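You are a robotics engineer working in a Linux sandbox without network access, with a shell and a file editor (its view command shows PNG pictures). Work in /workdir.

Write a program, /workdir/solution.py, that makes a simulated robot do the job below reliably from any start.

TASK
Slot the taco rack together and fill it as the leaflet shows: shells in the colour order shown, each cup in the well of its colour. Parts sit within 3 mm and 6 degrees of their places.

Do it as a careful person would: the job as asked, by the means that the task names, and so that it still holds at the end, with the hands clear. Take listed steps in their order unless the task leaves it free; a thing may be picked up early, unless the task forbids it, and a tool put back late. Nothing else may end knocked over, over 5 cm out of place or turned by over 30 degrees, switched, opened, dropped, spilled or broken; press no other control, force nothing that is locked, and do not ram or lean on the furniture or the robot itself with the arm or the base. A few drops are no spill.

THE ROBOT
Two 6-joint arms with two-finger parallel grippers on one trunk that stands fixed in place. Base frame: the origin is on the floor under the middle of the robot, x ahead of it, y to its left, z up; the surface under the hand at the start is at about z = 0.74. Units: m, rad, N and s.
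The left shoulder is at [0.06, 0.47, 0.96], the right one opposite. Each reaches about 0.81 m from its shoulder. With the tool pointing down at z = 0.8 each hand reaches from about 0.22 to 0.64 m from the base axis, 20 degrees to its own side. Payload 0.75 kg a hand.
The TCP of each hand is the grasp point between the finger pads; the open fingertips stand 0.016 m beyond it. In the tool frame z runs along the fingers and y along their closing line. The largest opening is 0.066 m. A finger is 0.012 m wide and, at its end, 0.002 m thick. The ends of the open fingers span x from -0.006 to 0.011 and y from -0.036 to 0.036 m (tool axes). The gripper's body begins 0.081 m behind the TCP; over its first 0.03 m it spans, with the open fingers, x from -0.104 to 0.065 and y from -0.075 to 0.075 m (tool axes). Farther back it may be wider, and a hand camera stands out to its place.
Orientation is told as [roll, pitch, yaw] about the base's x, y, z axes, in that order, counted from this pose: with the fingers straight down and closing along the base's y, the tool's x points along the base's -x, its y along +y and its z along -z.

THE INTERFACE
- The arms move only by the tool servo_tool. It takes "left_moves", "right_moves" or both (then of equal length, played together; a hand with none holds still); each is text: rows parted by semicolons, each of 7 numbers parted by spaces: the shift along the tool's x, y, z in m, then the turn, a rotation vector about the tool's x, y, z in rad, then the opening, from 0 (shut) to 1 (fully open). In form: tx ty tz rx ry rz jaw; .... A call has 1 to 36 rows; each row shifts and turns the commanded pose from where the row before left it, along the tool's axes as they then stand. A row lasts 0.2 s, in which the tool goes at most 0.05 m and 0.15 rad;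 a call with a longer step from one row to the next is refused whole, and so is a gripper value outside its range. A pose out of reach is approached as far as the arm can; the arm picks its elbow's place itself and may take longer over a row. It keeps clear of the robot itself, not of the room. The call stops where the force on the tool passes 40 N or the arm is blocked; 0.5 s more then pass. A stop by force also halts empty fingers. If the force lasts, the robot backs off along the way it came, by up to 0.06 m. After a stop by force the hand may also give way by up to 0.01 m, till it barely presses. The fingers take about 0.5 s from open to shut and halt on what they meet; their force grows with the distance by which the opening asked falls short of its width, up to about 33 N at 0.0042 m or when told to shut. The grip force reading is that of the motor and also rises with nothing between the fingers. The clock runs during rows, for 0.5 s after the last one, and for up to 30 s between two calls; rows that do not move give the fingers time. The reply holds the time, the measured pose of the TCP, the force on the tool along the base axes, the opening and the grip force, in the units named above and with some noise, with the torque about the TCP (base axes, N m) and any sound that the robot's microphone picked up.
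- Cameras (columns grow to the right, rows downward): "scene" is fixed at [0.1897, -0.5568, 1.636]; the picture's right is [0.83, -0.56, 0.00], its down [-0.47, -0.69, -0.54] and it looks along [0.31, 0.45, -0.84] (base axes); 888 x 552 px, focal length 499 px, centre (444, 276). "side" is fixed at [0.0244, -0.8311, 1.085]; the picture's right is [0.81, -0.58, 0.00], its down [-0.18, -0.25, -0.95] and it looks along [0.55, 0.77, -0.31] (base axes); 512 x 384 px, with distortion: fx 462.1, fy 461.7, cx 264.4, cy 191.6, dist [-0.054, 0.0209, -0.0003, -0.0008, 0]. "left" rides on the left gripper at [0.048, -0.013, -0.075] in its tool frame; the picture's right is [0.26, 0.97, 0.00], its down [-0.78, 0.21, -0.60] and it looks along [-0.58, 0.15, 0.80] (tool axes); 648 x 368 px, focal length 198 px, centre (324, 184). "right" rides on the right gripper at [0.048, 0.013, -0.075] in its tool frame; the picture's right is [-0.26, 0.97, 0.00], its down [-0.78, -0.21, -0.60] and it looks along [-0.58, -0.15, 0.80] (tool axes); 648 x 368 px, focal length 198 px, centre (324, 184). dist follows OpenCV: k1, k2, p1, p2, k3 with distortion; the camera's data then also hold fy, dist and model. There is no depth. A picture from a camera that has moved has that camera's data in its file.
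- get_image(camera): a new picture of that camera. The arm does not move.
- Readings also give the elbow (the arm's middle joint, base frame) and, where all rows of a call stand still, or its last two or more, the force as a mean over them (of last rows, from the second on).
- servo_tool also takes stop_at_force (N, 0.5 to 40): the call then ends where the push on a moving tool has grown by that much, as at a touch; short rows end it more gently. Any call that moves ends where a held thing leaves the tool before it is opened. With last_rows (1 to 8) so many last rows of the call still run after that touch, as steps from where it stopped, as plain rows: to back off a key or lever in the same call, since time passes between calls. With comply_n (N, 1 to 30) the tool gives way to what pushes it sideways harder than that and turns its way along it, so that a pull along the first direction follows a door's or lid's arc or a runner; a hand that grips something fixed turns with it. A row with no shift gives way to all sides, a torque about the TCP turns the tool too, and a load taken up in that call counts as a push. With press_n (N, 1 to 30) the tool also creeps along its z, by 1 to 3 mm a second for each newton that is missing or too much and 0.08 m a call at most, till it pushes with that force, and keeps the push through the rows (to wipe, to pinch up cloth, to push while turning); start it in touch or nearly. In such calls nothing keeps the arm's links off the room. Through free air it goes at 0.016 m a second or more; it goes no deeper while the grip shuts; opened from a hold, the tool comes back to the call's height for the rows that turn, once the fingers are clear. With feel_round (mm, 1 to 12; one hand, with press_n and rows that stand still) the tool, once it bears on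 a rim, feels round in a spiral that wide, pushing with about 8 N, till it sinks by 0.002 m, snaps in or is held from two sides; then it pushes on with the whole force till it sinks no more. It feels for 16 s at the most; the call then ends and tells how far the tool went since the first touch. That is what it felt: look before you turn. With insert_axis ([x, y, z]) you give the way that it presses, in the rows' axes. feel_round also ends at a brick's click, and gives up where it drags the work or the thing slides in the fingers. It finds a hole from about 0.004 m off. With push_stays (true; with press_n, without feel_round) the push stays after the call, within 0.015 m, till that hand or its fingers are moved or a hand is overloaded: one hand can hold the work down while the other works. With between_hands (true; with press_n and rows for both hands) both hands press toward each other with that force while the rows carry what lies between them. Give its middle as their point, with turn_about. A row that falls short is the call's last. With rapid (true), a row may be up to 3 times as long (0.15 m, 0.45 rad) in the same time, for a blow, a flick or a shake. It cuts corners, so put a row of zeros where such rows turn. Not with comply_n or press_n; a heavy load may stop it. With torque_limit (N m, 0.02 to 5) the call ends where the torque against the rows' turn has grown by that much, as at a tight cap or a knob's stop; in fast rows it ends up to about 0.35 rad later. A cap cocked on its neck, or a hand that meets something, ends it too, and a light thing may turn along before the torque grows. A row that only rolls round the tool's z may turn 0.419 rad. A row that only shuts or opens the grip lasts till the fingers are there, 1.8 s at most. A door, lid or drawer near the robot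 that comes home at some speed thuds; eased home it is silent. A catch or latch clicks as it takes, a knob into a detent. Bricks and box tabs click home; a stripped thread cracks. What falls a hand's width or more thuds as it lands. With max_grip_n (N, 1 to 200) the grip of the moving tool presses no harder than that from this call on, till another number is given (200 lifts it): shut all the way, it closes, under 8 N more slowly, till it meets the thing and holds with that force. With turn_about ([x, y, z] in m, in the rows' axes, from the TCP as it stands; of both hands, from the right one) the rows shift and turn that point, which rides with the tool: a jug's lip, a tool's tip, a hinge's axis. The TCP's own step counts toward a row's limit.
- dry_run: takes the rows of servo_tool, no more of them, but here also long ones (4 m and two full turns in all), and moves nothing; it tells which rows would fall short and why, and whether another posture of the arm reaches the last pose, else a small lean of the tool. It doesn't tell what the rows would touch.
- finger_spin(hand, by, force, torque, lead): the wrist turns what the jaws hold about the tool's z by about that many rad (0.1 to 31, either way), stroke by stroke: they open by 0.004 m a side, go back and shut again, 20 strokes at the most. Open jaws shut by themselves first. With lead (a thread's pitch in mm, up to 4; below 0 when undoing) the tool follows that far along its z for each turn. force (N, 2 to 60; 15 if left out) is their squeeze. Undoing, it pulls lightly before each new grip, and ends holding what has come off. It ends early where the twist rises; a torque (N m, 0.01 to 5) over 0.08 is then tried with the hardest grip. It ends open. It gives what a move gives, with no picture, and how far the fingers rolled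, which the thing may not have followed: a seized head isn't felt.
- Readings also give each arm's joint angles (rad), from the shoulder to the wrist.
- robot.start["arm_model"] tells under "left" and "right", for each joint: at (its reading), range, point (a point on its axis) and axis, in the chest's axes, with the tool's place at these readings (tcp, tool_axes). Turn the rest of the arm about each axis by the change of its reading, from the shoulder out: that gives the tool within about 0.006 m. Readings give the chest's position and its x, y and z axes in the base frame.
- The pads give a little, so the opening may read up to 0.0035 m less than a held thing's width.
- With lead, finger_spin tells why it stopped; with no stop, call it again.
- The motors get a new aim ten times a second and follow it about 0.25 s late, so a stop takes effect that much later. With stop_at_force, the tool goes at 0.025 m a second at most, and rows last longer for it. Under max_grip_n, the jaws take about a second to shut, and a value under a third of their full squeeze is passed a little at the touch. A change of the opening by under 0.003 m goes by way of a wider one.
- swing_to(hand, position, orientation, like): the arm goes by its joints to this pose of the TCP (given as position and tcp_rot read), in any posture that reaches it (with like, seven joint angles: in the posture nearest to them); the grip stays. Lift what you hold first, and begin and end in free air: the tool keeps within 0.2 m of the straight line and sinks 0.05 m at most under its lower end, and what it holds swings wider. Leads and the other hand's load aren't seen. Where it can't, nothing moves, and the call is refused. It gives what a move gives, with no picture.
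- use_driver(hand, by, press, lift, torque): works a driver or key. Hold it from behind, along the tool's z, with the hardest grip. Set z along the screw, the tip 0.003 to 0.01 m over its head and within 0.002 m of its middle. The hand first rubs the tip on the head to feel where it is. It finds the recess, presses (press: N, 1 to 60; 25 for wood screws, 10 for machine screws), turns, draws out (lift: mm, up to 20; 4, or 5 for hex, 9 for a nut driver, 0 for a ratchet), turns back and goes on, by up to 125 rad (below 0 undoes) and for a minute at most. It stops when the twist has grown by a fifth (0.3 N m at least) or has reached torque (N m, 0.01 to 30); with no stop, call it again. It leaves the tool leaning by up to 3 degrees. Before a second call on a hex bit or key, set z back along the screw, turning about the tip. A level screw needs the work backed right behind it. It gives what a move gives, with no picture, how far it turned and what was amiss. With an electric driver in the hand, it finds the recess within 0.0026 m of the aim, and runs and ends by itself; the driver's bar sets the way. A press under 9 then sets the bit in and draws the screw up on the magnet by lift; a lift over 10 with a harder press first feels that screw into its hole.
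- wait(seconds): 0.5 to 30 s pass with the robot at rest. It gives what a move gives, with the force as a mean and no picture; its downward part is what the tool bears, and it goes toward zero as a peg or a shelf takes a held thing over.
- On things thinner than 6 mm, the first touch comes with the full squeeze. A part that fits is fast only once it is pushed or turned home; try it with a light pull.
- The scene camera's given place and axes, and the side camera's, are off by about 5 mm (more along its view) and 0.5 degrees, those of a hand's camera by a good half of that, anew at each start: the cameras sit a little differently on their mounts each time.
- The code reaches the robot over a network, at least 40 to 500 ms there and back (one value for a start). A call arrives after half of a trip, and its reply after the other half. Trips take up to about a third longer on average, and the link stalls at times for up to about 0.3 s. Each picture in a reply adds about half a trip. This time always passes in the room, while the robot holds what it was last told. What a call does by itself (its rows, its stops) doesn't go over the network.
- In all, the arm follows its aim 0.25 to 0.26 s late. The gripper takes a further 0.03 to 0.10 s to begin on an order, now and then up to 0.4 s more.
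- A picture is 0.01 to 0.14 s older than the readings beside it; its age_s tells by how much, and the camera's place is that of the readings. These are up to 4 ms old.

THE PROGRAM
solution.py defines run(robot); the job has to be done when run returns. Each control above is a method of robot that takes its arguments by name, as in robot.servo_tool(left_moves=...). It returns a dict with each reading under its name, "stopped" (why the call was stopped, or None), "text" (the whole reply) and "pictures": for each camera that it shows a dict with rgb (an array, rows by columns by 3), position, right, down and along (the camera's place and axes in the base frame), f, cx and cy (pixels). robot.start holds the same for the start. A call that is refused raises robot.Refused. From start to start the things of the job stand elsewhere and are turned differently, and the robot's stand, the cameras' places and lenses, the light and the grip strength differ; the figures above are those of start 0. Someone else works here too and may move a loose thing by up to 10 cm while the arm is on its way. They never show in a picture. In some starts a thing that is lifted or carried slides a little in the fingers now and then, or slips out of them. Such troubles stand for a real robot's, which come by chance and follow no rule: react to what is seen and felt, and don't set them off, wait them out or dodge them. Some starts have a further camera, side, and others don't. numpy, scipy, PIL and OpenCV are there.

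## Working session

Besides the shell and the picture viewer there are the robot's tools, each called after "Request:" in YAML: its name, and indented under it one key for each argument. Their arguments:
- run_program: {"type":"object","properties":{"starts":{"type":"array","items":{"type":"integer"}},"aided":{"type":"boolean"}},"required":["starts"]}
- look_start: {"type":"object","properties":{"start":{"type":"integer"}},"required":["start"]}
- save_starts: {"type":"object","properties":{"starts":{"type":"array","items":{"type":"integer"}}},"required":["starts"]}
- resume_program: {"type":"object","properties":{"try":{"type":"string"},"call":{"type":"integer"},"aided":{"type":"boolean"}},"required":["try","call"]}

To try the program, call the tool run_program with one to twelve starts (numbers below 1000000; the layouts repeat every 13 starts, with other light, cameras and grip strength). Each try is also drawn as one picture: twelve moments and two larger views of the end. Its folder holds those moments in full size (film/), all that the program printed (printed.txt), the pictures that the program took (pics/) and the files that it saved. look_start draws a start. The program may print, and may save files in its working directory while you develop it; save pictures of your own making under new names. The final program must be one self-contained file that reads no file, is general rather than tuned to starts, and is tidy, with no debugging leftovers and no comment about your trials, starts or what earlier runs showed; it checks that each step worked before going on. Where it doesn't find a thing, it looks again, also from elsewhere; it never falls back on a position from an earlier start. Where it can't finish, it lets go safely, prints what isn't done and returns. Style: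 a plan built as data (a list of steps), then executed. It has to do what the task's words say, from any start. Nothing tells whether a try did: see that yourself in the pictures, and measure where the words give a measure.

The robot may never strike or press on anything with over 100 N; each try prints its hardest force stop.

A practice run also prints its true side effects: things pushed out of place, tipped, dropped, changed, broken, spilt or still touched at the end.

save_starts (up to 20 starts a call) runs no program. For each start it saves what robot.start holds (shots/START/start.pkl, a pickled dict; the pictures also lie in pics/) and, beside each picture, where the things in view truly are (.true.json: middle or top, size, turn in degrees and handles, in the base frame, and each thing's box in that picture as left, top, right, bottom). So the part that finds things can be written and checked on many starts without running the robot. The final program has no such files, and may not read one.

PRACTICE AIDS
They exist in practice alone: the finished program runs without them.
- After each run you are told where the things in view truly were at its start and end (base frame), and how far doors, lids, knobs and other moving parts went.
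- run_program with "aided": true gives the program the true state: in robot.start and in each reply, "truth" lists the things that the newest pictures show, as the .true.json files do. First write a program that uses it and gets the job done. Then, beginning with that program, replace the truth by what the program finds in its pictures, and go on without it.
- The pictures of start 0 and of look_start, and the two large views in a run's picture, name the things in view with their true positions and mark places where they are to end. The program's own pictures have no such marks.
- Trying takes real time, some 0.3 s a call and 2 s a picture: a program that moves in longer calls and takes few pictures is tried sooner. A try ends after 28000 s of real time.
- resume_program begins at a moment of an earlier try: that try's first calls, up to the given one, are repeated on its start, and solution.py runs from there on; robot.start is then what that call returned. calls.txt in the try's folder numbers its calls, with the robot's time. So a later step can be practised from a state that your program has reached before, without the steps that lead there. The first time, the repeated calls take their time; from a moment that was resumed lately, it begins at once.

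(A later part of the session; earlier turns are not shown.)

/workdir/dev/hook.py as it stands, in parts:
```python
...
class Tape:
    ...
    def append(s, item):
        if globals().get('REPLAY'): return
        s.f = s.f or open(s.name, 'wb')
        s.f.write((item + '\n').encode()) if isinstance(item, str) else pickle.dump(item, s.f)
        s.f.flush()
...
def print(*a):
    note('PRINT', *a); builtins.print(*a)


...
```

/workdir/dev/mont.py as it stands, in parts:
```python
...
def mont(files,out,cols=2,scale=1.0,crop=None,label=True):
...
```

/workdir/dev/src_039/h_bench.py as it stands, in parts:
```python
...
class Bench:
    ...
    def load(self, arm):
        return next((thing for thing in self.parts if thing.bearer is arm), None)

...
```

Request:
run_program:
  starts: [220,221,222,223,224,225,226,227,228,229]
  aided: false

```text
start 220: the program ran to its end; ended at 1390 s after 625 calls; force stops 0; side effects: none; picture: runs/039_start220/film.png
truly, at the start (base frame, m): taco board middle [0.6, -0.078, 0.749], turned -86.0 degrees; cross foot middle [0.531, 0.207, 0.767], turned -57.0 degrees; notched rail middle [0.493, 0.266, 0.768], turned 33.0 degrees; cross foot middle [0.549, 0.178, 0.767], turned -57.0 degrees; notched rail middle [0.512, 0.237, 0.768], turned 33.0 degrees; taco shell middle [0.62, -0.465, 0.771], turned -107.0 degrees; taco shell middle [0.655, -0.338, 0.771], turned 48.0 degrees; taco shell middle [0.359, -0.293, 0.771], turned 93.0 degrees; taco shell middle [0.502, -0.341, 0.771], turned -171.0 degrees; guacamole cup middle [0.402, -0.155, 0.76], turned -116.0 degrees; salsa cup middle [0.451, -0.018, 0.76], turned 68.0 degrees; slotted holder middle [0.521, 0.222, 0.751], turned -57.0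 degrees
truly, at the end (base frame, m): taco board middle [0.38, -0.018, 0.749], turned 7.0 degrees; cross foot middle [0.232, -0.034, 0.772], turned -173.0 degrees; notched rail middle [0.341, 0.009, 0.78], turned 6.0 degrees; cross foot middle [0.456, -0.009, 0.772], turned -174.0 degrees; notched rail middle [0.347, -0.051, 0.78], turned 6.0 degrees; taco shell middle [0.369, -0.018, 0.803], turned 6.0 degrees; taco shell middle [0.417, -0.012, 0.803], turned -174.0 degrees; taco shell middle [0.27, -0.029, 0.803], turned -173.0 degrees; taco shell middle [0.32, -0.024, 0.803], turned -173.0 degrees; guacamole cup middle [0.511, -0.037, 0.771], turned -169.0 degrees; salsa cup middle [0.503, 0.031, 0.771], turned 75.0 degrees; slotted holder middle [0.517, 0.227, 0.751], turned -57.0 degrees; turntable middle [0.525, -0.615, 0.759], turned -90.0 degrees; crank middle [0.38, 0.768, 0.795], turned -90.0 degrees
The taco rack is built and filled.

start 221: the program ran to its end; ended at 1349 s after 617 calls; force stops 0; side effects: none; picture: runs/039_start221/film.png
truly, at the start (base frame, m): taco board middle [0.577, -0.037, 0.749], turned -100.0 degrees; cross foot middle [0.532, 0.226, 0.767], turned -101.0 degrees; notched rail middle [0.545, 0.294, 0.768], turned -11.0 degrees; cross foot middle [0.525, 0.191, 0.767], turned -101.0 degrees; notched rail middle [0.539, 0.26, 0.768], turned -11.0 degrees; taco shell middle [0.74, -0.412, 0.771], turned 66.0 degrees; taco shell middle [0.711, -0.298, 0.771], turned -123.0 degrees; taco shell middle [0.464, -0.314, 0.771], turned 74.0 degrees; taco shell middle [0.547, -0.44, 0.771], turned 125.0 degrees; guacamole cup middle [0.349, -0.451, 0.76], turned -95.0 degrees; salsa cup middle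 [0.358, -0.17, 0.76], turned -60.0 degrees; slotted holder middle [0.535, 0.243, 0.751], turned -101.0 degrees
truly, at the end (base frame, m): taco board middle [0.362, -0.081, 0.749], turned -98.0 degrees; cross foot middle [0.351, -0.157, 0.772], turned -98.0 degrees; notched rail middle [0.397, -0.049, 0.78], turned -98.0 degrees; cross foot middle [0.383, 0.067, 0.772], turned -98.0 degrees; notched rail middle [0.338, -0.041, 0.78], turned -98.0 degrees; taco shell middle [0.362, -0.07, 0.803], turned 82.0 degrees; taco shell middle [0.357, -0.118, 0.803], turned 82.0 degrees; taco shell middle [0.377, 0.028, 0.803], turned 82.0 degrees; taco shell middle [0.37, -0.019, 0.803], turned -98.0 degrees; guacamole cup middle [0.309, -0.202, 0.771], turned -42.0 degrees; salsa cup middle [0.378, -0.212, 0.771], turned 112.0 degrees; slotted holder middle [0.535, 0.245, 0.751], turned -101.0 degrees; turntable middle [0.525, -0.615, 0.759], turned -90.0 degrees; crank middle [0.38, 0.768, 0.795], turned -90.0 degrees
The taco rack is built and filled.

start 222: the program ran to its end; ended at 1479 s after 643 calls; force stops 0; side effects: none; picture: runs/039_start222/film.png
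truly, at the start (base frame, m): taco board middle [0.622, -0.109, 0.749], turned -90.0 degrees; cross foot middle [0.571, 0.163, 0.767], turned -95.0 degrees; notched rail middle [0.577, 0.233, 0.768], turned -5.0 degrees; cross foot middle [0.568, 0.128, 0.767], turned -95.0 degrees; notched rail middle [0.574, 0.198, 0.768], turned -5.0 degrees; taco shell middle [0.678, -0.427, 0.771], turned 87.0 degrees; taco shell middle [0.433, -0.491, 0.771], turned -112.0 degrees; taco shell middle [0.292, -0.117, 0.771], turned -160.0 degrees; taco shell middle [0.41, -0.331, 0.771], turned -169.0 degrees; guacamole cup middle [0.572, -0.34, 0.76], turned -62.0 degrees; salsa cup middle [0.467, 0.027, 0.76], turned -112.0 degrees; slotted holder middle [0.572, 0.181, 0.751], turned -95.0 degrees
truly, at the end (base frame, m): taco board middle [0.307, -0.057, 0.749], turned -82.0 degrees; cross foot middle [0.287, 0.091, 0.772], turned -82.0 degrees; notched rail middle [0.273, -0.025, 0.78], turned -82.0 degrees; cross foot middle [0.319, -0.132, 0.772], turned -82.0 degrees; notched rail middle [0.333, -0.017, 0.78], turned -82.0 degrees; taco shell middle [0.306, -0.044, 0.803], turned 98.0 degrees; taco shell middle [0.299, 0.004, 0.803], turned 98.0 degrees; taco shell middle [0.292, 0.052, 0.803], turned -82.0 degrees; taco shell middle [0.313, -0.094, 0.803], turned -82.0 degrees; guacamole cup middle [0.291, -0.188, 0.771], turned -39.0 degrees; salsa cup middle [0.36, -0.178, 0.771], turned -119.0 degrees; crank middle [0.38, 0.718, 0.795], turned -90.0 degrees; crank holder middle [0.36, 0.745, 0.786], turned -90.0 degrees
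The taco rack is built and filled.

start 223: the program ran to its end; ended at 1928 s after 845 calls; force stops 0; side effects: none; picture: runs/039_start223/film.png
truly, at the start (base frame, m): taco board middle [0.634, -0.09, 0.749], turned -91.0 degrees; cross foot middle [0.58, 0.207, 0.767], turned -102.0 degrees; notched rail middle [0.595, 0.275, 0.768], turned -12.0 degrees; cross foot middle [0.572, 0.173, 0.767], turned -102.0 degrees; notched rail middle [0.587, 0.241, 0.768], turned -12.0 degrees; taco shell middle [0.7, -0.462, 0.771], turned -66.0 degrees; taco shell middle [0.634, -0.345, 0.771], turned -102.0 degrees; taco shell middle [0.477, -0.293, 0.771], turned 37.0 degrees; taco shell middle [0.492, -0.453, 0.771], turned 37.0 degrees; guacamole cup middle [0.46, 0.053, 0.76], turned -24.0 degrees; salsa cup middle [0.479, -0.097, 0.76], turned -12.0 degrees; crank middle [0.43, 0.718, 0.795], turned -90.0 degrees; crank holder middle [0.41, 0.745, 0.786], turned -90.0 degrees; roaster upright middle [0.365, 0.857, 0.796], turned -90.0 degrees; mesh drum middle [0.57, 0.807, 0.786], turned -90.0 degrees
truly, at the end (base frame, m): taco board middle [0.355, -0.001, 0.749], turned -60.0 degrees; cross foot middle [0.394, -0.068, 0.772], turned -60.0 degrees; notched rail middle [0.312, 0.016, 0.78], turned -60.0 degrees; cross foot middle [0.282, 0.129, 0.772], turned -60.0 degrees; notched rail middle [0.364, 0.046, 0.78], turned -60.0 degrees; taco shell middle [0.352, 0.011, 0.803], turned -61.0 degrees; taco shell middle [0.376, -0.033, 0.803], turned -60.0 degrees; taco shell middle [0.301, 0.096, 0.803], turned 120.0 degrees; taco shell middle [0.324, 0.053, 0.803], turned 120.0 degrees; guacamole cup middle [0.388, -0.129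, 0.771], turned 13.0 degrees; salsa cup middle [0.45, -0.094, 0.771], turned 48.0 degrees; crank middle [0.43, 0.718, 0.795], turned -90.0 degrees
slide the board to where the rack can be built: the green cup is not where it was
The taco rack is built and filled.

start 224: the program ran to its end; ended at 1554 s after 713 calls; force stops 0; side effects: none; picture: runs/039_start224/film.png
truly, at the start (base frame, m): taco board middle [0.593, -0.04, 0.749], turned -99.0 degrees; cross foot middle [0.534, 0.221, 0.767], turned -65.0 degrees; notched rail middle [0.505, 0.284, 0.768], turned 25.0 degrees; cross foot middle [0.549, 0.189, 0.767], turned -65.0 degrees; notched rail middle [0.519, 0.252, 0.768], turned 25.0 degrees; taco shell middle [0.789, -0.425, 0.771], turned 135.0 degrees; taco shell middle [0.733, -0.286, 0.771], turned -83.0 degrees; taco shell middle [0.535, -0.291, 0.771], turned -86.0 degrees; taco shell middle [0.428, -0.403, 0.771], turned 66.0 degrees; guacamole cup middle [0.363, -0.121, 0.76], turned -16.0 degrees; salsa cup middle [0.416, 0.005, 0.76], turned 52.0 degrees; slotted holder middle [0.527, 0.237, 0.751], turned -65.0 degrees; carousel foot middle [0.505, -0.86, 0.779], turned -90.0 degrees; turntable middle [0.525, -0.615, 0.759], turned -90.0 degrees; salsa pot middle [0.445, -1.0, 0.766], turned 0.0 degrees; pot lid middle [0.545, -1.0, 0.757], turned 0.0 degrees
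truly, at the end (base frame, m): taco board middle [0.359, -0.139, 0.749], turned -109.0 degrees; cross foot middle [0.334, -0.213, 0.772], turned -109.0 degrees; notched rail middle [0.398, -0.115, 0.78], turned -109.0 degrees; cross foot middle [0.406, 0.002, 0.772], turned -108.0 degrees; notched rail middle [0.341, -0.097, 0.78], turned -109.0 degrees; taco shell middle [0.361, -0.129, 0.803], turned 72.0 degrees; taco shell middle [0.345, -0.176, 0.803], turned 71.0 degrees; taco shell middle [0.393, -0.034, 0.803], turned -108.0 degrees; taco shell middle [0.377, -0.082, 0.803], turned 71.0 degrees; guacamole cup middle [0.285, -0.249, 0.771], turned -78.0 degrees; salsa cup middle [0.352, -0.272, 0.771], turned -159.0 degrees; slotted holder middle [0.524, 0.241, 0.751], turned -64.0 degrees; turntable middle [0.525, -0.615, 0.759], turned -90.0 degrees; crank middle [0.38, 0.768, 0.795], turned -90.0 degrees
set in a yellow shell in bay 3: the yellow shell would not go in
The taco rack is built and filled.

start 225: the program ran to its end; ended at 1395 s after 636 calls; force stops 0; side effects: none; picture: runs/039_start225/film.png
truly, at the start (base frame, m): taco board middle [0.594, -0.055, 0.749], turned 85.0 degrees; cross foot middle [0.457, 0.241, 0.767], turned -110.0 degrees; notched rail middle [0.481, 0.307, 0.768], turned -20.0 degrees; cross foot middle [0.446, 0.208, 0.767], turned -110.0 degrees; notched rail middle [0.469, 0.274, 0.768], turned -20.0 degrees; taco shell middle [0.401, -0.274, 0.771], turned -179.0 degrees; taco shell middle [0.645, -0.378, 0.771], turned -108.0 degrees; taco shell middle [0.328, -0.058, 0.771], turned -169.0 degrees; taco shell middle [0.599, -0.285, 0.771], turned -86.0 degrees; guacamole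 cup middle [0.442, 0.106, 0.76], turned 164.0 degrees; salsa cup middle [0.439, -0.103, 0.76], turned -33.0 degrees; slotted holder middle [0.463, 0.258, 0.751], turned -110.0 degrees
truly, at the end (base frame, m): taco board middle [0.339, -0.057, 0.749], turned 72.0 degrees; cross foot middle [0.361, 0.017, 0.772], turned -108.0 degrees; notched rail middle [0.298, -0.081, 0.78], turned 72.0 degrees; cross foot middle [0.293, -0.198, 0.772], turned -108.0 degrees; notched rail middle [0.356, -0.099, 0.78], turned 72.0 degrees; taco shell middle [0.305, -0.162, 0.803], turned 72.0 degrees; taco shell middle [0.352, -0.02, 0.803], turned -107.0 degrees; taco shell middle [0.335, -0.066, 0.803], turned -108.0 degrees; taco shell middle [0.32, -0.113, 0.803], turned 73.0 degrees; guacamole cup middle [0.411, 0.055, 0.771], turned 115.0 degrees; salsa cup middle [0.345, 0.076, 0.771], turned -171.0 degrees; slotted holder middle [0.464, 0.259, 0.751], turned -110.0 degrees; turntable middle [0.525, -0.615, 0.759], turned -90.0 degrees; crank middle [0.38, 0.768, 0.795], turned -90.0 degrees
The taco rack is built and filled.

start 226: the program ran to its end; ended at 1302 s after 561 calls; force stops 0; side effects: none; picture: runs/039_start226/film.png
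truly, at the start (base frame, m): taco board middle [0.543, -0.087, 0.749], turned -77.0 degrees; cross foot middle [0.551, 0.184, 0.767], turned -89.0 degrees; notched rail middle [0.55, 0.254, 0.768], turned 1.0 degrees; cross foot middle [0.552, 0.149, 0.767], turned -89.0 degrees; notched rail middle [0.551, 0.219, 0.768], turned 1.0 degrees; taco shell middle [0.688, -0.524, 0.771], turned 176.0 degrees; taco shell middle [0.728, -0.364, 0.771], turned -96.0 degrees; taco shell middle [0.578, -0.451, 0.771], turned -109.0 degrees; taco shell middle [0.394, -0.393, 0.771], turned 38.0 degrees; guacamole cup middle [0.332, -0.16, 0.76], turned -108.0 degrees; salsa cup middle [0.353, -0.068, 0.76], turned -55.0 degrees; slotted holder middle [0.551, 0.202, 0.751], turned -89.0 degrees
truly, at the end (base frame, m): taco board middle [0.458, -0.129, 0.749], turned -66.0 degrees; cross foot middle [0.396, 0.007, 0.772], turned 114.0 degrees; notched rail middle [0.47, -0.083, 0.78], turned -66.0 degrees; cross foot middle [0.489, -0.199, 0.772], turned -66.0 degrees; notched rail middle [0.415, -0.108, 0.78], turned -66.0 degrees; taco shell middle [0.452, -0.118, 0.803], turned -66.0 degrees; taco shell middle [0.473, -0.166, 0.803], turned -66.0 degrees; taco shell middle [0.411, -0.027, 0.803], turned -66.0 degrees; taco shell middle [0.431, -0.074, 0.803], turned 114.0 degrees; guacamole cup middle [0.479, -0.26, 0.771], turned -68.0 degrees; salsa cup middle [0.542, -0.231, 0.771], turned -17.0 degrees
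The taco rack is built and filled.

start 227: the program ran to its end; ended at 1378 s after 572 calls; force stops 0; side effects: none; picture: runs/039_start227/film.png
truly, at the start (base frame, m): taco board middle [0.527, -0.012, 0.749], turned -89.0 degrees; cross foot middle [0.553, 0.345, 0.767], turned -90.0 degrees; notched rail middle [0.552, 0.415, 0.768], turned 0.0 degrees; cross foot middle [0.553, 0.31, 0.767], turned -90.0 degrees; notched rail middle [0.552, 0.38, 0.768], turned 0.0 degrees; taco shell middle [0.54, -0.362, 0.771], turned 83.0 degrees; taco shell middle [0.714, -0.289, 0.771], turned 3.0 degrees; taco shell middle [0.516, -0.245, 0.771], turned -91.0 degrees; taco shell middle [0.326, -0.121, 0.771], turned 71.0 degrees; guacamole cup middle [0.365, 0.043, 0.76], turned 114.0 degrees; salsa cup middle [0.396, 0.277, 0.76], turned 75.0 degrees; slotted holder middle [0.553, 0.362, 0.751], turned -90.0 degrees
truly, at the end (base frame, m): taco board middle [0.408, -0.033, 0.749], turned 150.0 degrees; cross foot middle [0.341, 0.005, 0.772], turned 150.0 degrees; notched rail middle [0.425, -0.076, 0.78], turned 151.0 degrees; cross foot middle [0.538, -0.106, 0.772], turned 151.0 degrees; notched rail middle [0.455, -0.024, 0.78], turned 151.0 degrees; taco shell middle [0.417, -0.038, 0.803], turned 150.0 degrees; taco shell middle [0.374, -0.012, 0.803], turned -29.0 degrees; taco shell middle [0.504, -0.088, 0.803], turned -29.0 degrees; taco shell middle [0.461, -0.063, 0.803], turned 150.0 degrees; guacamole cup middle [0.315, 0.061, 0.771], turned 10.0 degrees; salsa cup middle [0.28, 0.0, 0.771], turned -43.0 degrees; turntable middle [0.525, -0.515, 0.759], turned -90.0 degrees; slotted holder middle [0.552,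 0.363, 0.751], turned -89.0 degrees
The taco rack is built and filled.

start 228: the program ran to its end; ended at 1212 s after 533 calls; force stops 0; side effects: none; picture: runs/039_start228/film.png
truly, at the start (base frame, m): taco board middle [0.43, 0.017, 0.749], turned 6.0 degrees; cross foot middle [0.433, 0.231, 0.767], turned -78.0 degrees; notched rail middle [0.418, 0.299, 0.768], turned 12.0 degrees; cross foot middle [0.44, 0.196, 0.767], turned -78.0 degrees; notched rail middle [0.425, 0.265, 0.768], turned 12.0 degrees; taco shell middle [0.628, -0.449, 0.771], turned 63.0 degrees; taco shell middle [0.673, -0.29, 0.771], turned 87.0 degrees; taco shell middle [0.502, -0.281, 0.771], turned 92.0 degrees; taco shell middle [0.426, -0.408, 0.771], turned -123.0 degrees; guacamole cup middle [0.497, -0.199, 0.76], turned -17.0 degrees; salsa cup middle [0.339, -0.226, 0.76], turned 157.0 degrees; slotted holder middle [0.429, 0.248, 0.751], turned -78.0 degrees
truly, at the end (base frame, m): taco board middle [0.345, -0.183, 0.749], turned 68.0 degrees; cross foot middle [0.374, -0.111, 0.772], turned -112.0 degrees; notched rail middle [0.303, -0.205, 0.78], turned 68.0 degrees; cross foot middle [0.289, -0.32, 0.772], turned -112.0 degrees; notched rail middle [0.358, -0.227, 0.78], turned 68.0 degrees; taco shell middle [0.339, -0.192, 0.803], turned 68.0 degrees; taco shell middle [0.359, -0.147, 0.803], turned 68.0 degrees; taco shell middle [0.304, -0.286, 0.803], turned 68.0 degrees; taco shell middle [0.321, -0.239, 0.803], turned 68.0 degrees; guacamole cup middle [0.426, -0.077, 0.771], turned 6.0 degrees; salsa cup middle [0.361, -0.051, 0.771], turned 137.0 degrees; slotted holder middle [0.427, 0.25, 0.751], turned -77.0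 degrees; turntable middle [0.525, -0.615, 0.759], turned -90.0 degrees; crank middle [0.38, 0.768, 0.795], turned -90.0 degrees
The taco rack is built and filled.

start 229: the program ran to its end; ended at 1306 s after 577 calls; force stops 0; side effects: none; picture: runs/039_start229/film.png
truly, at the start (base frame, m): taco board middle [0.583, -0.089, 0.749], turned -98.0 degrees; cross foot middle [0.518, 0.205, 0.767], turned -58.0 degrees; notched rail middle [0.481, 0.265, 0.768], turned 32.0 degrees; cross foot middle [0.536, 0.176, 0.767], turned -58.0 degrees; notched rail middle [0.499, 0.235, 0.768], turned 32.0 degrees; taco shell middle [0.671, -0.513, 0.771], turned 10.0 degrees; taco shell middle [0.669, -0.351, 0.771], turned 87.0 degrees; taco shell middle [0.475, -0.349, 0.771], turned -93.0 degrees; taco shell middle [0.318, -0.392, 0.771], turned 15.0 degrees; guacamole cup middle [0.415, -0.26, 0.76], turned 62.0 degrees; salsa cup middle [0.384, -0.04, 0.76], turned 123.0 degrees; slotted holder middle [0.509, 0.22, 0.751], turned -58.0 degrees
truly, at the end (base frame, m): taco board middle [0.442, -0.079, 0.749], turned -58.0 degrees; cross foot middle [0.483, -0.144, 0.772], turned -59.0 degrees; notched rail middle [0.449, -0.032, 0.78], turned -58.0 degrees; cross foot middle [0.364, 0.049, 0.772], turned -58.0 degrees; notched rail middle [0.398, -0.063, 0.78], turned -58.0 degrees; taco shell middle [0.436, -0.069, 0.803], turned 122.0 degrees; taco shell middle [0.463, -0.111, 0.803], turned 122.0 degrees; taco shell middle [0.383, 0.017, 0.803], turned -58.0 degrees; taco shell middle [0.409, -0.027, 0.803], turned -58.0 degrees; guacamole cup middle [0.481, -0.205, 0.771], turned 18.0 degrees; salsa cup middle [0.54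, -0.169, 0.771], turned -10.0 degrees; crank middle [0.38, 0.718, 0.795], turned -90.0 degrees; slotted holder middle [0.507, 0.223, 0.751], turned -58.0 degrees; crank holder middle [0.36, 0.745, 0.786], turned -90.0 degrees
set in a purple shell in bay 4: the purple shell has been moved
The taco rack is built and filled.
```

```bash
cd /workdir/dev; cp ../solution.py final_039.py; cat > endchk.py <<'P'
"""lines: start | board x y yaw | feet | rails | shells | green | red   (mm, deg)"""
import sys,numpy as np
S=dict(f=[(-149,0),(77,0)],r=[(-36,-30.4),(-36,30.4)],s=[(-111,0),(-61,0),(-11,0),(39,0)],g=[(128.5,-35)],c=[(128.5,35)])
def R(a): a=np.radians(a); return np.array([[np.cos(a),-np.sin(a)],[np.sin(a),np.cos(a)]])
for line in open(sys.argv[1]):
    p=[np.array(x.split(),float) for x in line.split('|')]; n=int(p[0][0]); b=p[1]
    items=[(k,q) for k,a in zip('frsgc',p[2:]) for q in a.reshape(-1,3)]
    def offs(b):
        out=[]
        for k,q in items:
            l=(q[:2]-b[:2])@R(b[2]); s=min(S[k],key=lambda s:np.hypot(*(l-s))); out.append((k,s,l-s,(q[2]-b[2]+90)%180-90 if k in'frs' else 0))
        return out
    best=min((b+(dx,dy,da) for dx in np.arange(-.5,.51,.25) for dy in np.arange(-.5,.51,.25) for da in np.arange(-.5,.51,.1)),key=lambda b:sum((o[2]**2).sum() for o in offs(b) if o[0] in'fgc'))
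    o=offs(best); o0=offs(b)
    print(n,'worst raw %.1f refined %.1f angle %.0f |'%(max(np.hypot(*x[2]) for x in o0),max(np.hypot(*x[2]) for x in o),max(abs(x[3]) for x in o0)),' '.join('%s%.1f'%(x[0],np.hypot(*x[2])) for x in o),'| bays',[S['s'].index(x[1])+1 for x in o if x[0]=='s'])
P
cat > e039.txt <<'P'
220 | 380 -18 7 | 232 -34 -173 456 -9 -174 | 341 9 6 347 -51 6 | 369 -18 6 417 -12 -174 270 -29 -173 320 -24 -173 | 511 -37 0 | 503 31 0
221 | 362 -81 -98 | 351 -157 -98 383 67 -98 | 397 -49 -98 338 -41 -98 | 362 -70 82 357 -118 82 377 28 82 370 -19 -98 | 309 -202 0 | 378 -212 0
222 | 307 -57 -82 | 287 91 -82 319 -132 -82 | 273 -25 -82 333 -17 -82 | 306 -44 98 299 4 98 292 52 -82 313 -94 -82 | 291 -188 0 | 360 -178 0
223 | 355 -1 -60 | 394 -68 -60 282 129 -60 | 312 16 -60 364 46 -60 | 352 11 -61 376 -33 -60 301 96 120 324 53 120 | 388 -129 0 | 450 -94 0
224 | 359 -139 -109 | 334 -213 -109 406 2 -108 | 398 -115 -109 341 -97 -109 | 361 -129 72 345 -176 71 393 -34 -108 377 -82 71 | 285 -249 0 | 352 -272 0
225 | 339 -57 72 | 361 17 -108 293 -198 -108 | 298 -81 72 356 -99 72 | 305 -162 72 352 -20 -107 335 -66 -108 320 -113 73 | 411 55 0 | 345 76 0
226 | 458 -129 -66 | 396 7 114 489 -199 -66 | 470 -83 -66 415 -108 -66 | 452 -118 -66 473 -166 -66 411 -27 -66 431 -74 114 | 479 -260 0 | 542 -231 0
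227 | 408 -33 150 | 341 5 150 538 -106 151 | 425 -76 151 455 -24 151 | 417 -38 150 374 -12 -29 504 -88 -29 461 -63 150 | 315 61 0 | 280 0 0
228 | 345 -183 68 | 374 -111 -112 289 -320 -112 | 303 -205 68 358 -227 68 | 339 -192 68 359 -147 68 304 -286 68 321 -239 68 | 426 -77 0 | 361 -51 0
229 | 442 -79 -58 | 483 -144 -59 364 49 -58 | 449 -32 -58 398 -63 -58 | 436 -69 122 463 -111 122 383 17 -58 409 -27 -58 | 481 -205 0 | 540 -169 0
P
python endchk.py e039.txt; ls ../runs/039_start220/film; python -c "
import cv2; print(cv2.imread('/workdir/runs/039_start220/film.png').shape)"
```

```text
220 worst raw 2.5 refined 1.7 angle 1 | f0.7 f0.2 r0.8 r0.8 s0.9 s1.7 s1.3 s1.2 g0.7 c0.8 | bays [3, 4, 1, 2]
221 worst raw 1.7 refined 1.5 angle 0 | f0.4 f0.0 r0.2 r1.3 s1.4 s1.4 s1.5 s1.2 g0.7 c0.7 | bays [3, 4, 1, 2]
222 worst raw 2.2 refined 1.6 angle 0 | f0.5 f1.0 r0.7 r0.6 s1.6 s0.1 s1.4 s1.1 g0.7 c0.8 | bays [3, 2, 1, 4]
223 worst raw 3.5 refined 2.8 angle 1 | f0.7 f0.3 r0.8 r0.2 s2.8 s1.8 s0.5 s1.4 g0.9 c0.9 | bays [3, 4, 1, 2]
224 worst raw 2.2 refined 1.6 angle 1 | f0.9 f0.3 r1.3 r1.6 s1.5 s1.6 s1.2 s1.5 g1.0 c0.6 | bays [3, 4, 1, 2]
225 worst raw 2.0 refined 1.7 angle 1 | f1.1 f0.4 r0.7 r1.2 s0.5 s1.7 s1.0 s1.6 g0.2 c0.8 | bays [1, 4, 3, 2]
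226 worst raw 2.3 refined 1.8 angle 0 | f0.1 f0.3 r0.5 r0.5 s1.2 s1.8 s0.9 s1.5 g0.4 c0.6 | bays [3, 4, 1, 2]
227 worst raw 1.8 refined 1.6 angle 1 | f0.6 f0.4 r1.0 r0.2 s1.1 s1.6 s1.1 s0.6 g1.0 c0.6 | bays [3, 4, 1, 2]
228 worst raw 2.2 refined 2.0 angle 0 | f0.2 f0.5 r0.7 r1.6 s2.0 s1.0 s1.2 s1.0 g0.3 c0.7 | bays [3, 4, 1, 2]
229 worst raw 1.9 refined 1.5 angle 1 | f0.2 f1.0 r0.3 r1.1 s0.7 s0.6 s1.5 s1.3 g1.1 c0.2 | bays [3, 4, 1, 2]
00_0s.png
01_66s.png
02_105s.png
03_152s.png
04_214s.png
05_310s.png
06_489s.png
07_689s.png
08_901s.png
09_1060s.png
10_1248s.png
11_1390s.png
(1000, 1280, 3)
```

```bash
cd /workdir; cmp solution.py dev/final_039.py && echo same; wc solution.py; ls runs | tail -12; ls runs/039_start220 runs/039_start220/film; cat dev/mont.py
```

```text
same
  2264  14165 115856 solution.py
038_start206
038_start207
039_start220
039_start221
039_start222
039_start223
039_start224
039_start225
039_start226
039_start227
039_start228
039_start229
runs/039_start220:
calls.txt
film
film.png
pics
printed.txt
solution.py

runs/039_start220/film:
00_0s.png
01_66s.png
02_105s.png
03_152s.png
04_214s.png
05_310s.png
06_489s.png
07_689s.png
08_901s.png
09_1060s.png
10_1248s.png
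11_1390s.png
import sys,cv2,numpy as np
def mont(files,out,cols=2,scale=1.0,crop=None,label=True):
    ims=[]
    for f in files:
        im=cv2.imread(f) if isinstance(f,str) else f
        if crop: im=im[crop[1]:crop[3],crop[0]:crop[2]]
        im=cv2.resize(im,None,fx=scale,fy=scale,interpolation=cv2.INTER_CUBIC if scale>1 else cv2.INTER_AREA)
        if label and isinstance(f,str): cv2.putText(im,f[-30:],(3,14),0,0.45,(0,255,255),1)
        ims.append(im)
    h=max(i.shape[0] for i in ims);w=max(i.shape[1] for i in ims)
    rows=(len(ims)+cols-1)//cols
    M=np.zeros((rows*h,cols*w,3),np.uint8)
    for k,i in enumerate(ims):
        M[k//cols*h:k//cols*h+i.shape[0],k%cols*w:k%cols*w+i.shape[1]]=i
    cv2.imwrite(out,M)
if __name__=='__main__':
    mont(sys.argv[4:],sys.argv[1],int(sys.argv[2]),float(sys.argv[3]))
```

View /workdir/runs/039_start220/film.png

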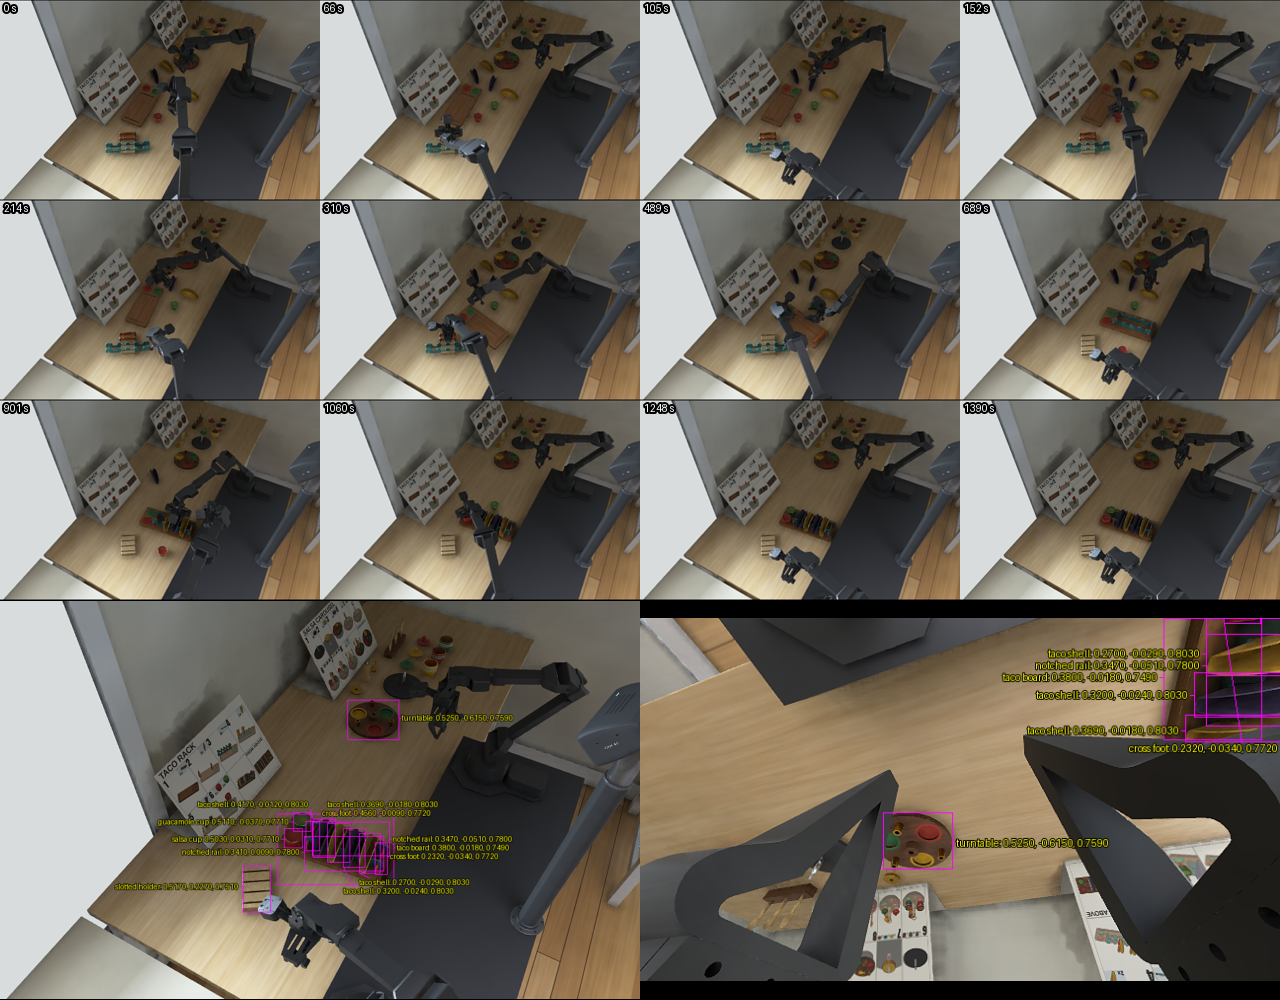

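View /workdir/runs/039_start223/film.png

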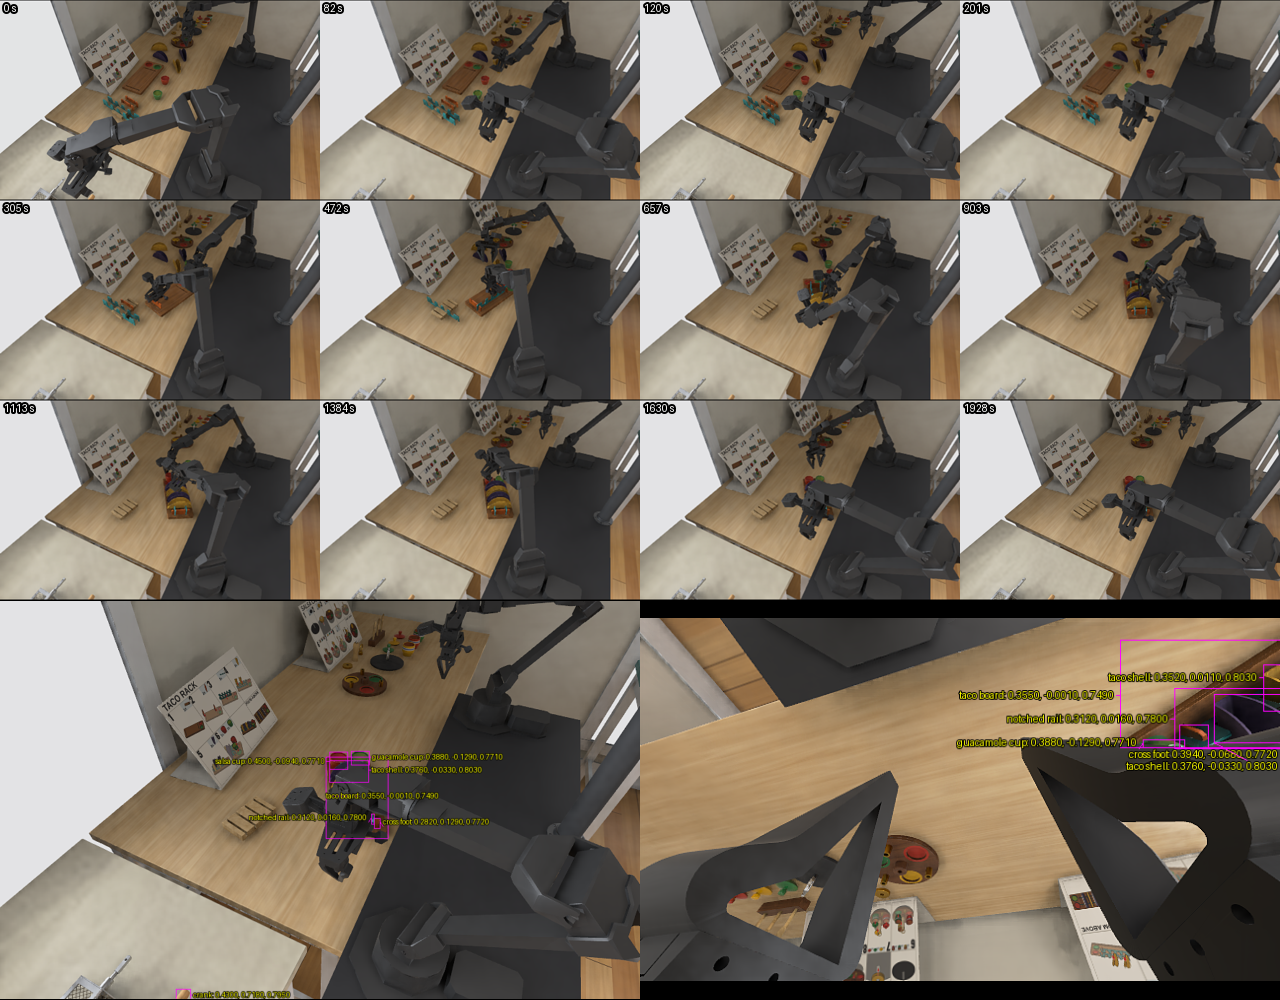

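```bash
cd /workdir; for s in 220 221 222 223 224 225 226 227 228 229; do echo $s $(ls runs/039_start$s/pics/*.png | tail -6 | xargs -n1 basename); done; python -c "
import cv2;print(cv2.imread('runs/039_start220/film/11_1390s.png').shape)"; cat dev/e039.txt | head -30; cd dev; python endchk.py e039.txt
```

```text
220 667_right.png 668_left.png 672_left.png 674_right.png 675_right.png 676_left.png
221 654_left.png 655_right.png 661_left.png 663_right.png 664_left.png 665_right.png
222 685_right.png 686_left.png 690_left.png 692_right.png 693_right.png 694_left.png
223 890_right.png 891_left.png 896_left.png 899_right.png 900_left.png 901_right.png
224 755_left.png 756_right.png 760_left.png 762_right.png 763_left.png 764_right.png
225 676_left.png 677_right.png 681_left.png 683_right.png 684_left.png 685_right.png
226 599_left.png 600_right.png 605_left.png 608_right.png 609_left.png 610_right.png
227 613_right.png 614_left.png 619_left.png 621_right.png 622_right.png 623_left.png
228 570_right.png 571_left.png 576_left.png 578_right.png 579_left.png 580_right.png
229 616_left.png 617_right.png 621_left.png 623_right.png 624_left.png 625_right.png
(400, 640, 3)
220 | 380 -18 7 | 232 -34 -173 456 -9 -174 | 341 9 6 347 -51 6 | 369 -18 6 417 -12 -174 270 -29 -173 320 -24 -173 | 511 -37 0 | 503 31 0
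221 | 362 -81 -98 | 351 -157 -98 383 67 -98 | 397 -49 -98 338 -41 -98 | 362 -70 82 357 -118 82 377 28 82 370 -19 -98 | 309 -202 0 | 378 -212 0
222 | 307 -57 -82 | 287 91 -82 319 -132 -82 | 273 -25 -82 333 -17 -82 | 306 -44 98 299 4 98 292 52 -82 313 -94 -82 | 291 -188 0 | 360 -178 0
223 | 355 -1 -60 | 394 -68 -60 282 129 -60 | 312 16 -60 364 46 -60 | 352 11 -61 376 -33 -60 301 96 120 324 53 120 | 388 -129 0 | 450 -94 0
224 | 359 -139 -109 | 334 -213 -109 406 2 -108 | 398 -115 -109 341 -97 -109 | 361 -129 72 345 -176 71 393 -34 -108 377 -82 71 | 285 -249 0 | 352 -272 0
225 | 339 -57 72 | 361 17 -108 293 -198 -108 | 298 -81 72 356 -99 72 | 305 -162 72 352 -20 -107 335 -66 -108 320 -113 73 | 411 55 0 | 345 76 0
226 | 458 -129 -66 | 396 7 114 489 -199 -66 | 470 -83 -66 415 -108 -66 | 452 -118 -66 473 -166 -66 411 -27 -66 431 -74 114 | 479 -260 0 | 542 -231 0
227 | 408 -33 150 | 341 5 150 538 -106 151 | 425 -76 151 455 -24 151 | 417 -38 150 374 -12 -29 504 -88 -29 461 -63 150 | 315 61 0 | 280 0 0
228 | 345 -183 68 | 374 -111 -112 289 -320 -112 | 303 -205 68 358 -227 68 | 339 -192 68 359 -147 68 304 -286 68 321 -239 68 | 426 -77 0 | 361 -51 0
229 | 442 -79 -58 | 483 -144 -59 364 49 -58 | 449 -32 -58 398 -63 -58 | 436 -69 122 463 -111 122 383 17 -58 409 -27 -58 | 481 -205 0 | 540 -169 0
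220 worst raw 2.5 refined 1.7 angle 1 | f0.7 f0.2 r0.8 r0.8 s0.9 s1.7 s1.3 s1.2 g0.7 c0.8 | bays [3, 4, 1, 2]
221 worst raw 1.7 refined 1.5 angle 0 | f0.4 f0.0 r0.2 r1.3 s1.4 s1.4 s1.5 s1.2 g0.7 c0.7 | bays [3, 4, 1, 2]
222 worst raw 2.2 refined 1.6 angle 0 | f0.5 f1.0 r0.7 r0.6 s1.6 s0.1 s1.4 s1.1 g0.7 c0.8 | bays [3, 2, 1, 4]
223 worst raw 3.5 refined 2.8 angle 1 | f0.7 f0.3 r0.8 r0.2 s2.8 s1.8 s0.5 s1.4 g0.9 c0.9 | bays [3, 4, 1, 2]
224 worst raw 2.2 refined 1.6 angle 1 | f0.9 f0.3 r1.3 r1.6 s1.5 s1.6 s1.2 s1.5 g1.0 c0.6 | bays [3, 4, 1, 2]
225 worst raw 2.0 refined 1.7 angle 1 | f1.1 f0.4 r0.7 r1.2 s0.5 s1.7 s1.0 s1.6 g0.2 c0.8 | bays [1, 4, 3, 2]
226 worst raw 2.3 refined 1.8 angle 0 | f0.1 f0.3 r0.5 r0.5 s1.2 s1.8 s0.9 s1.5 g0.4 c0.6 | bays [3, 4, 1, 2]
227 worst raw 1.8 refined 1.6 angle 1 | f0.6 f0.4 r1.0 r0.2 s1.1 s1.6 s1.1 s0.6 g1.0 c0.6 | bays [3, 4, 1, 2]
228 worst raw 2.2 refined 2.0 angle 0 | f0.2 f0.5 r0.7 r1.6 s2.0 s1.0 s1.2 s1.0 g0.3 c0.7 | bays [3, 4, 1, 2]
229 worst raw 1.9 refined 1.5 angle 1 | f0.2 f1.0 r0.3 r1.1 s0.7 s0.6 s1.5 s1.3 g1.1 c0.2 | bays [3, 4, 1, 2]
```

```bash
cd /workdir; export OMP_NUM_THREADS=1; python - <<'E'
import glob,json,cv2,numpy as np,sys
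sys.path.insert(0,'dev')
from mont import mont
rows={int(l.split('|')[0]):[float(v) for v in l.split('|')[1].split()] for l in open('dev/e039.txt') if l.strip()}
ims=[]
for s,(bx,by,ba) in rows.items():
    P=np.array([bx/1000,by/1000,0.79])
    best=None
    for f in sorted(glob.glob(f'runs/039_start{s}/pics/*.png'))[-6:]:
        j=json.load(open(f[:-4]+'.json'))
        d=P-np.array(j['position']); z=d@np.array(j['along'])
        if z<=0: continue
        u=j['cx']+j['f']*(d@np.array(j['right']))/z; v=j['cy']+j['f']*(d@np.array(j['down']))/z
        c=abs(u-324)/2+abs(v-120)
        if best is None or c<best[0]: best=(c,f)
    im=cv2.imread(best[1]); im=np.clip((im/255.)**0.7*255,0,255).astype(np.uint8)
    cv2.putText(im,str(s),(5,20),0,0.7,(0,255,255),2); ims.append(im)
mont(ims,'/tmp/end.png',cols=3,scale=0.9)
E
```

```text
(no output)
```

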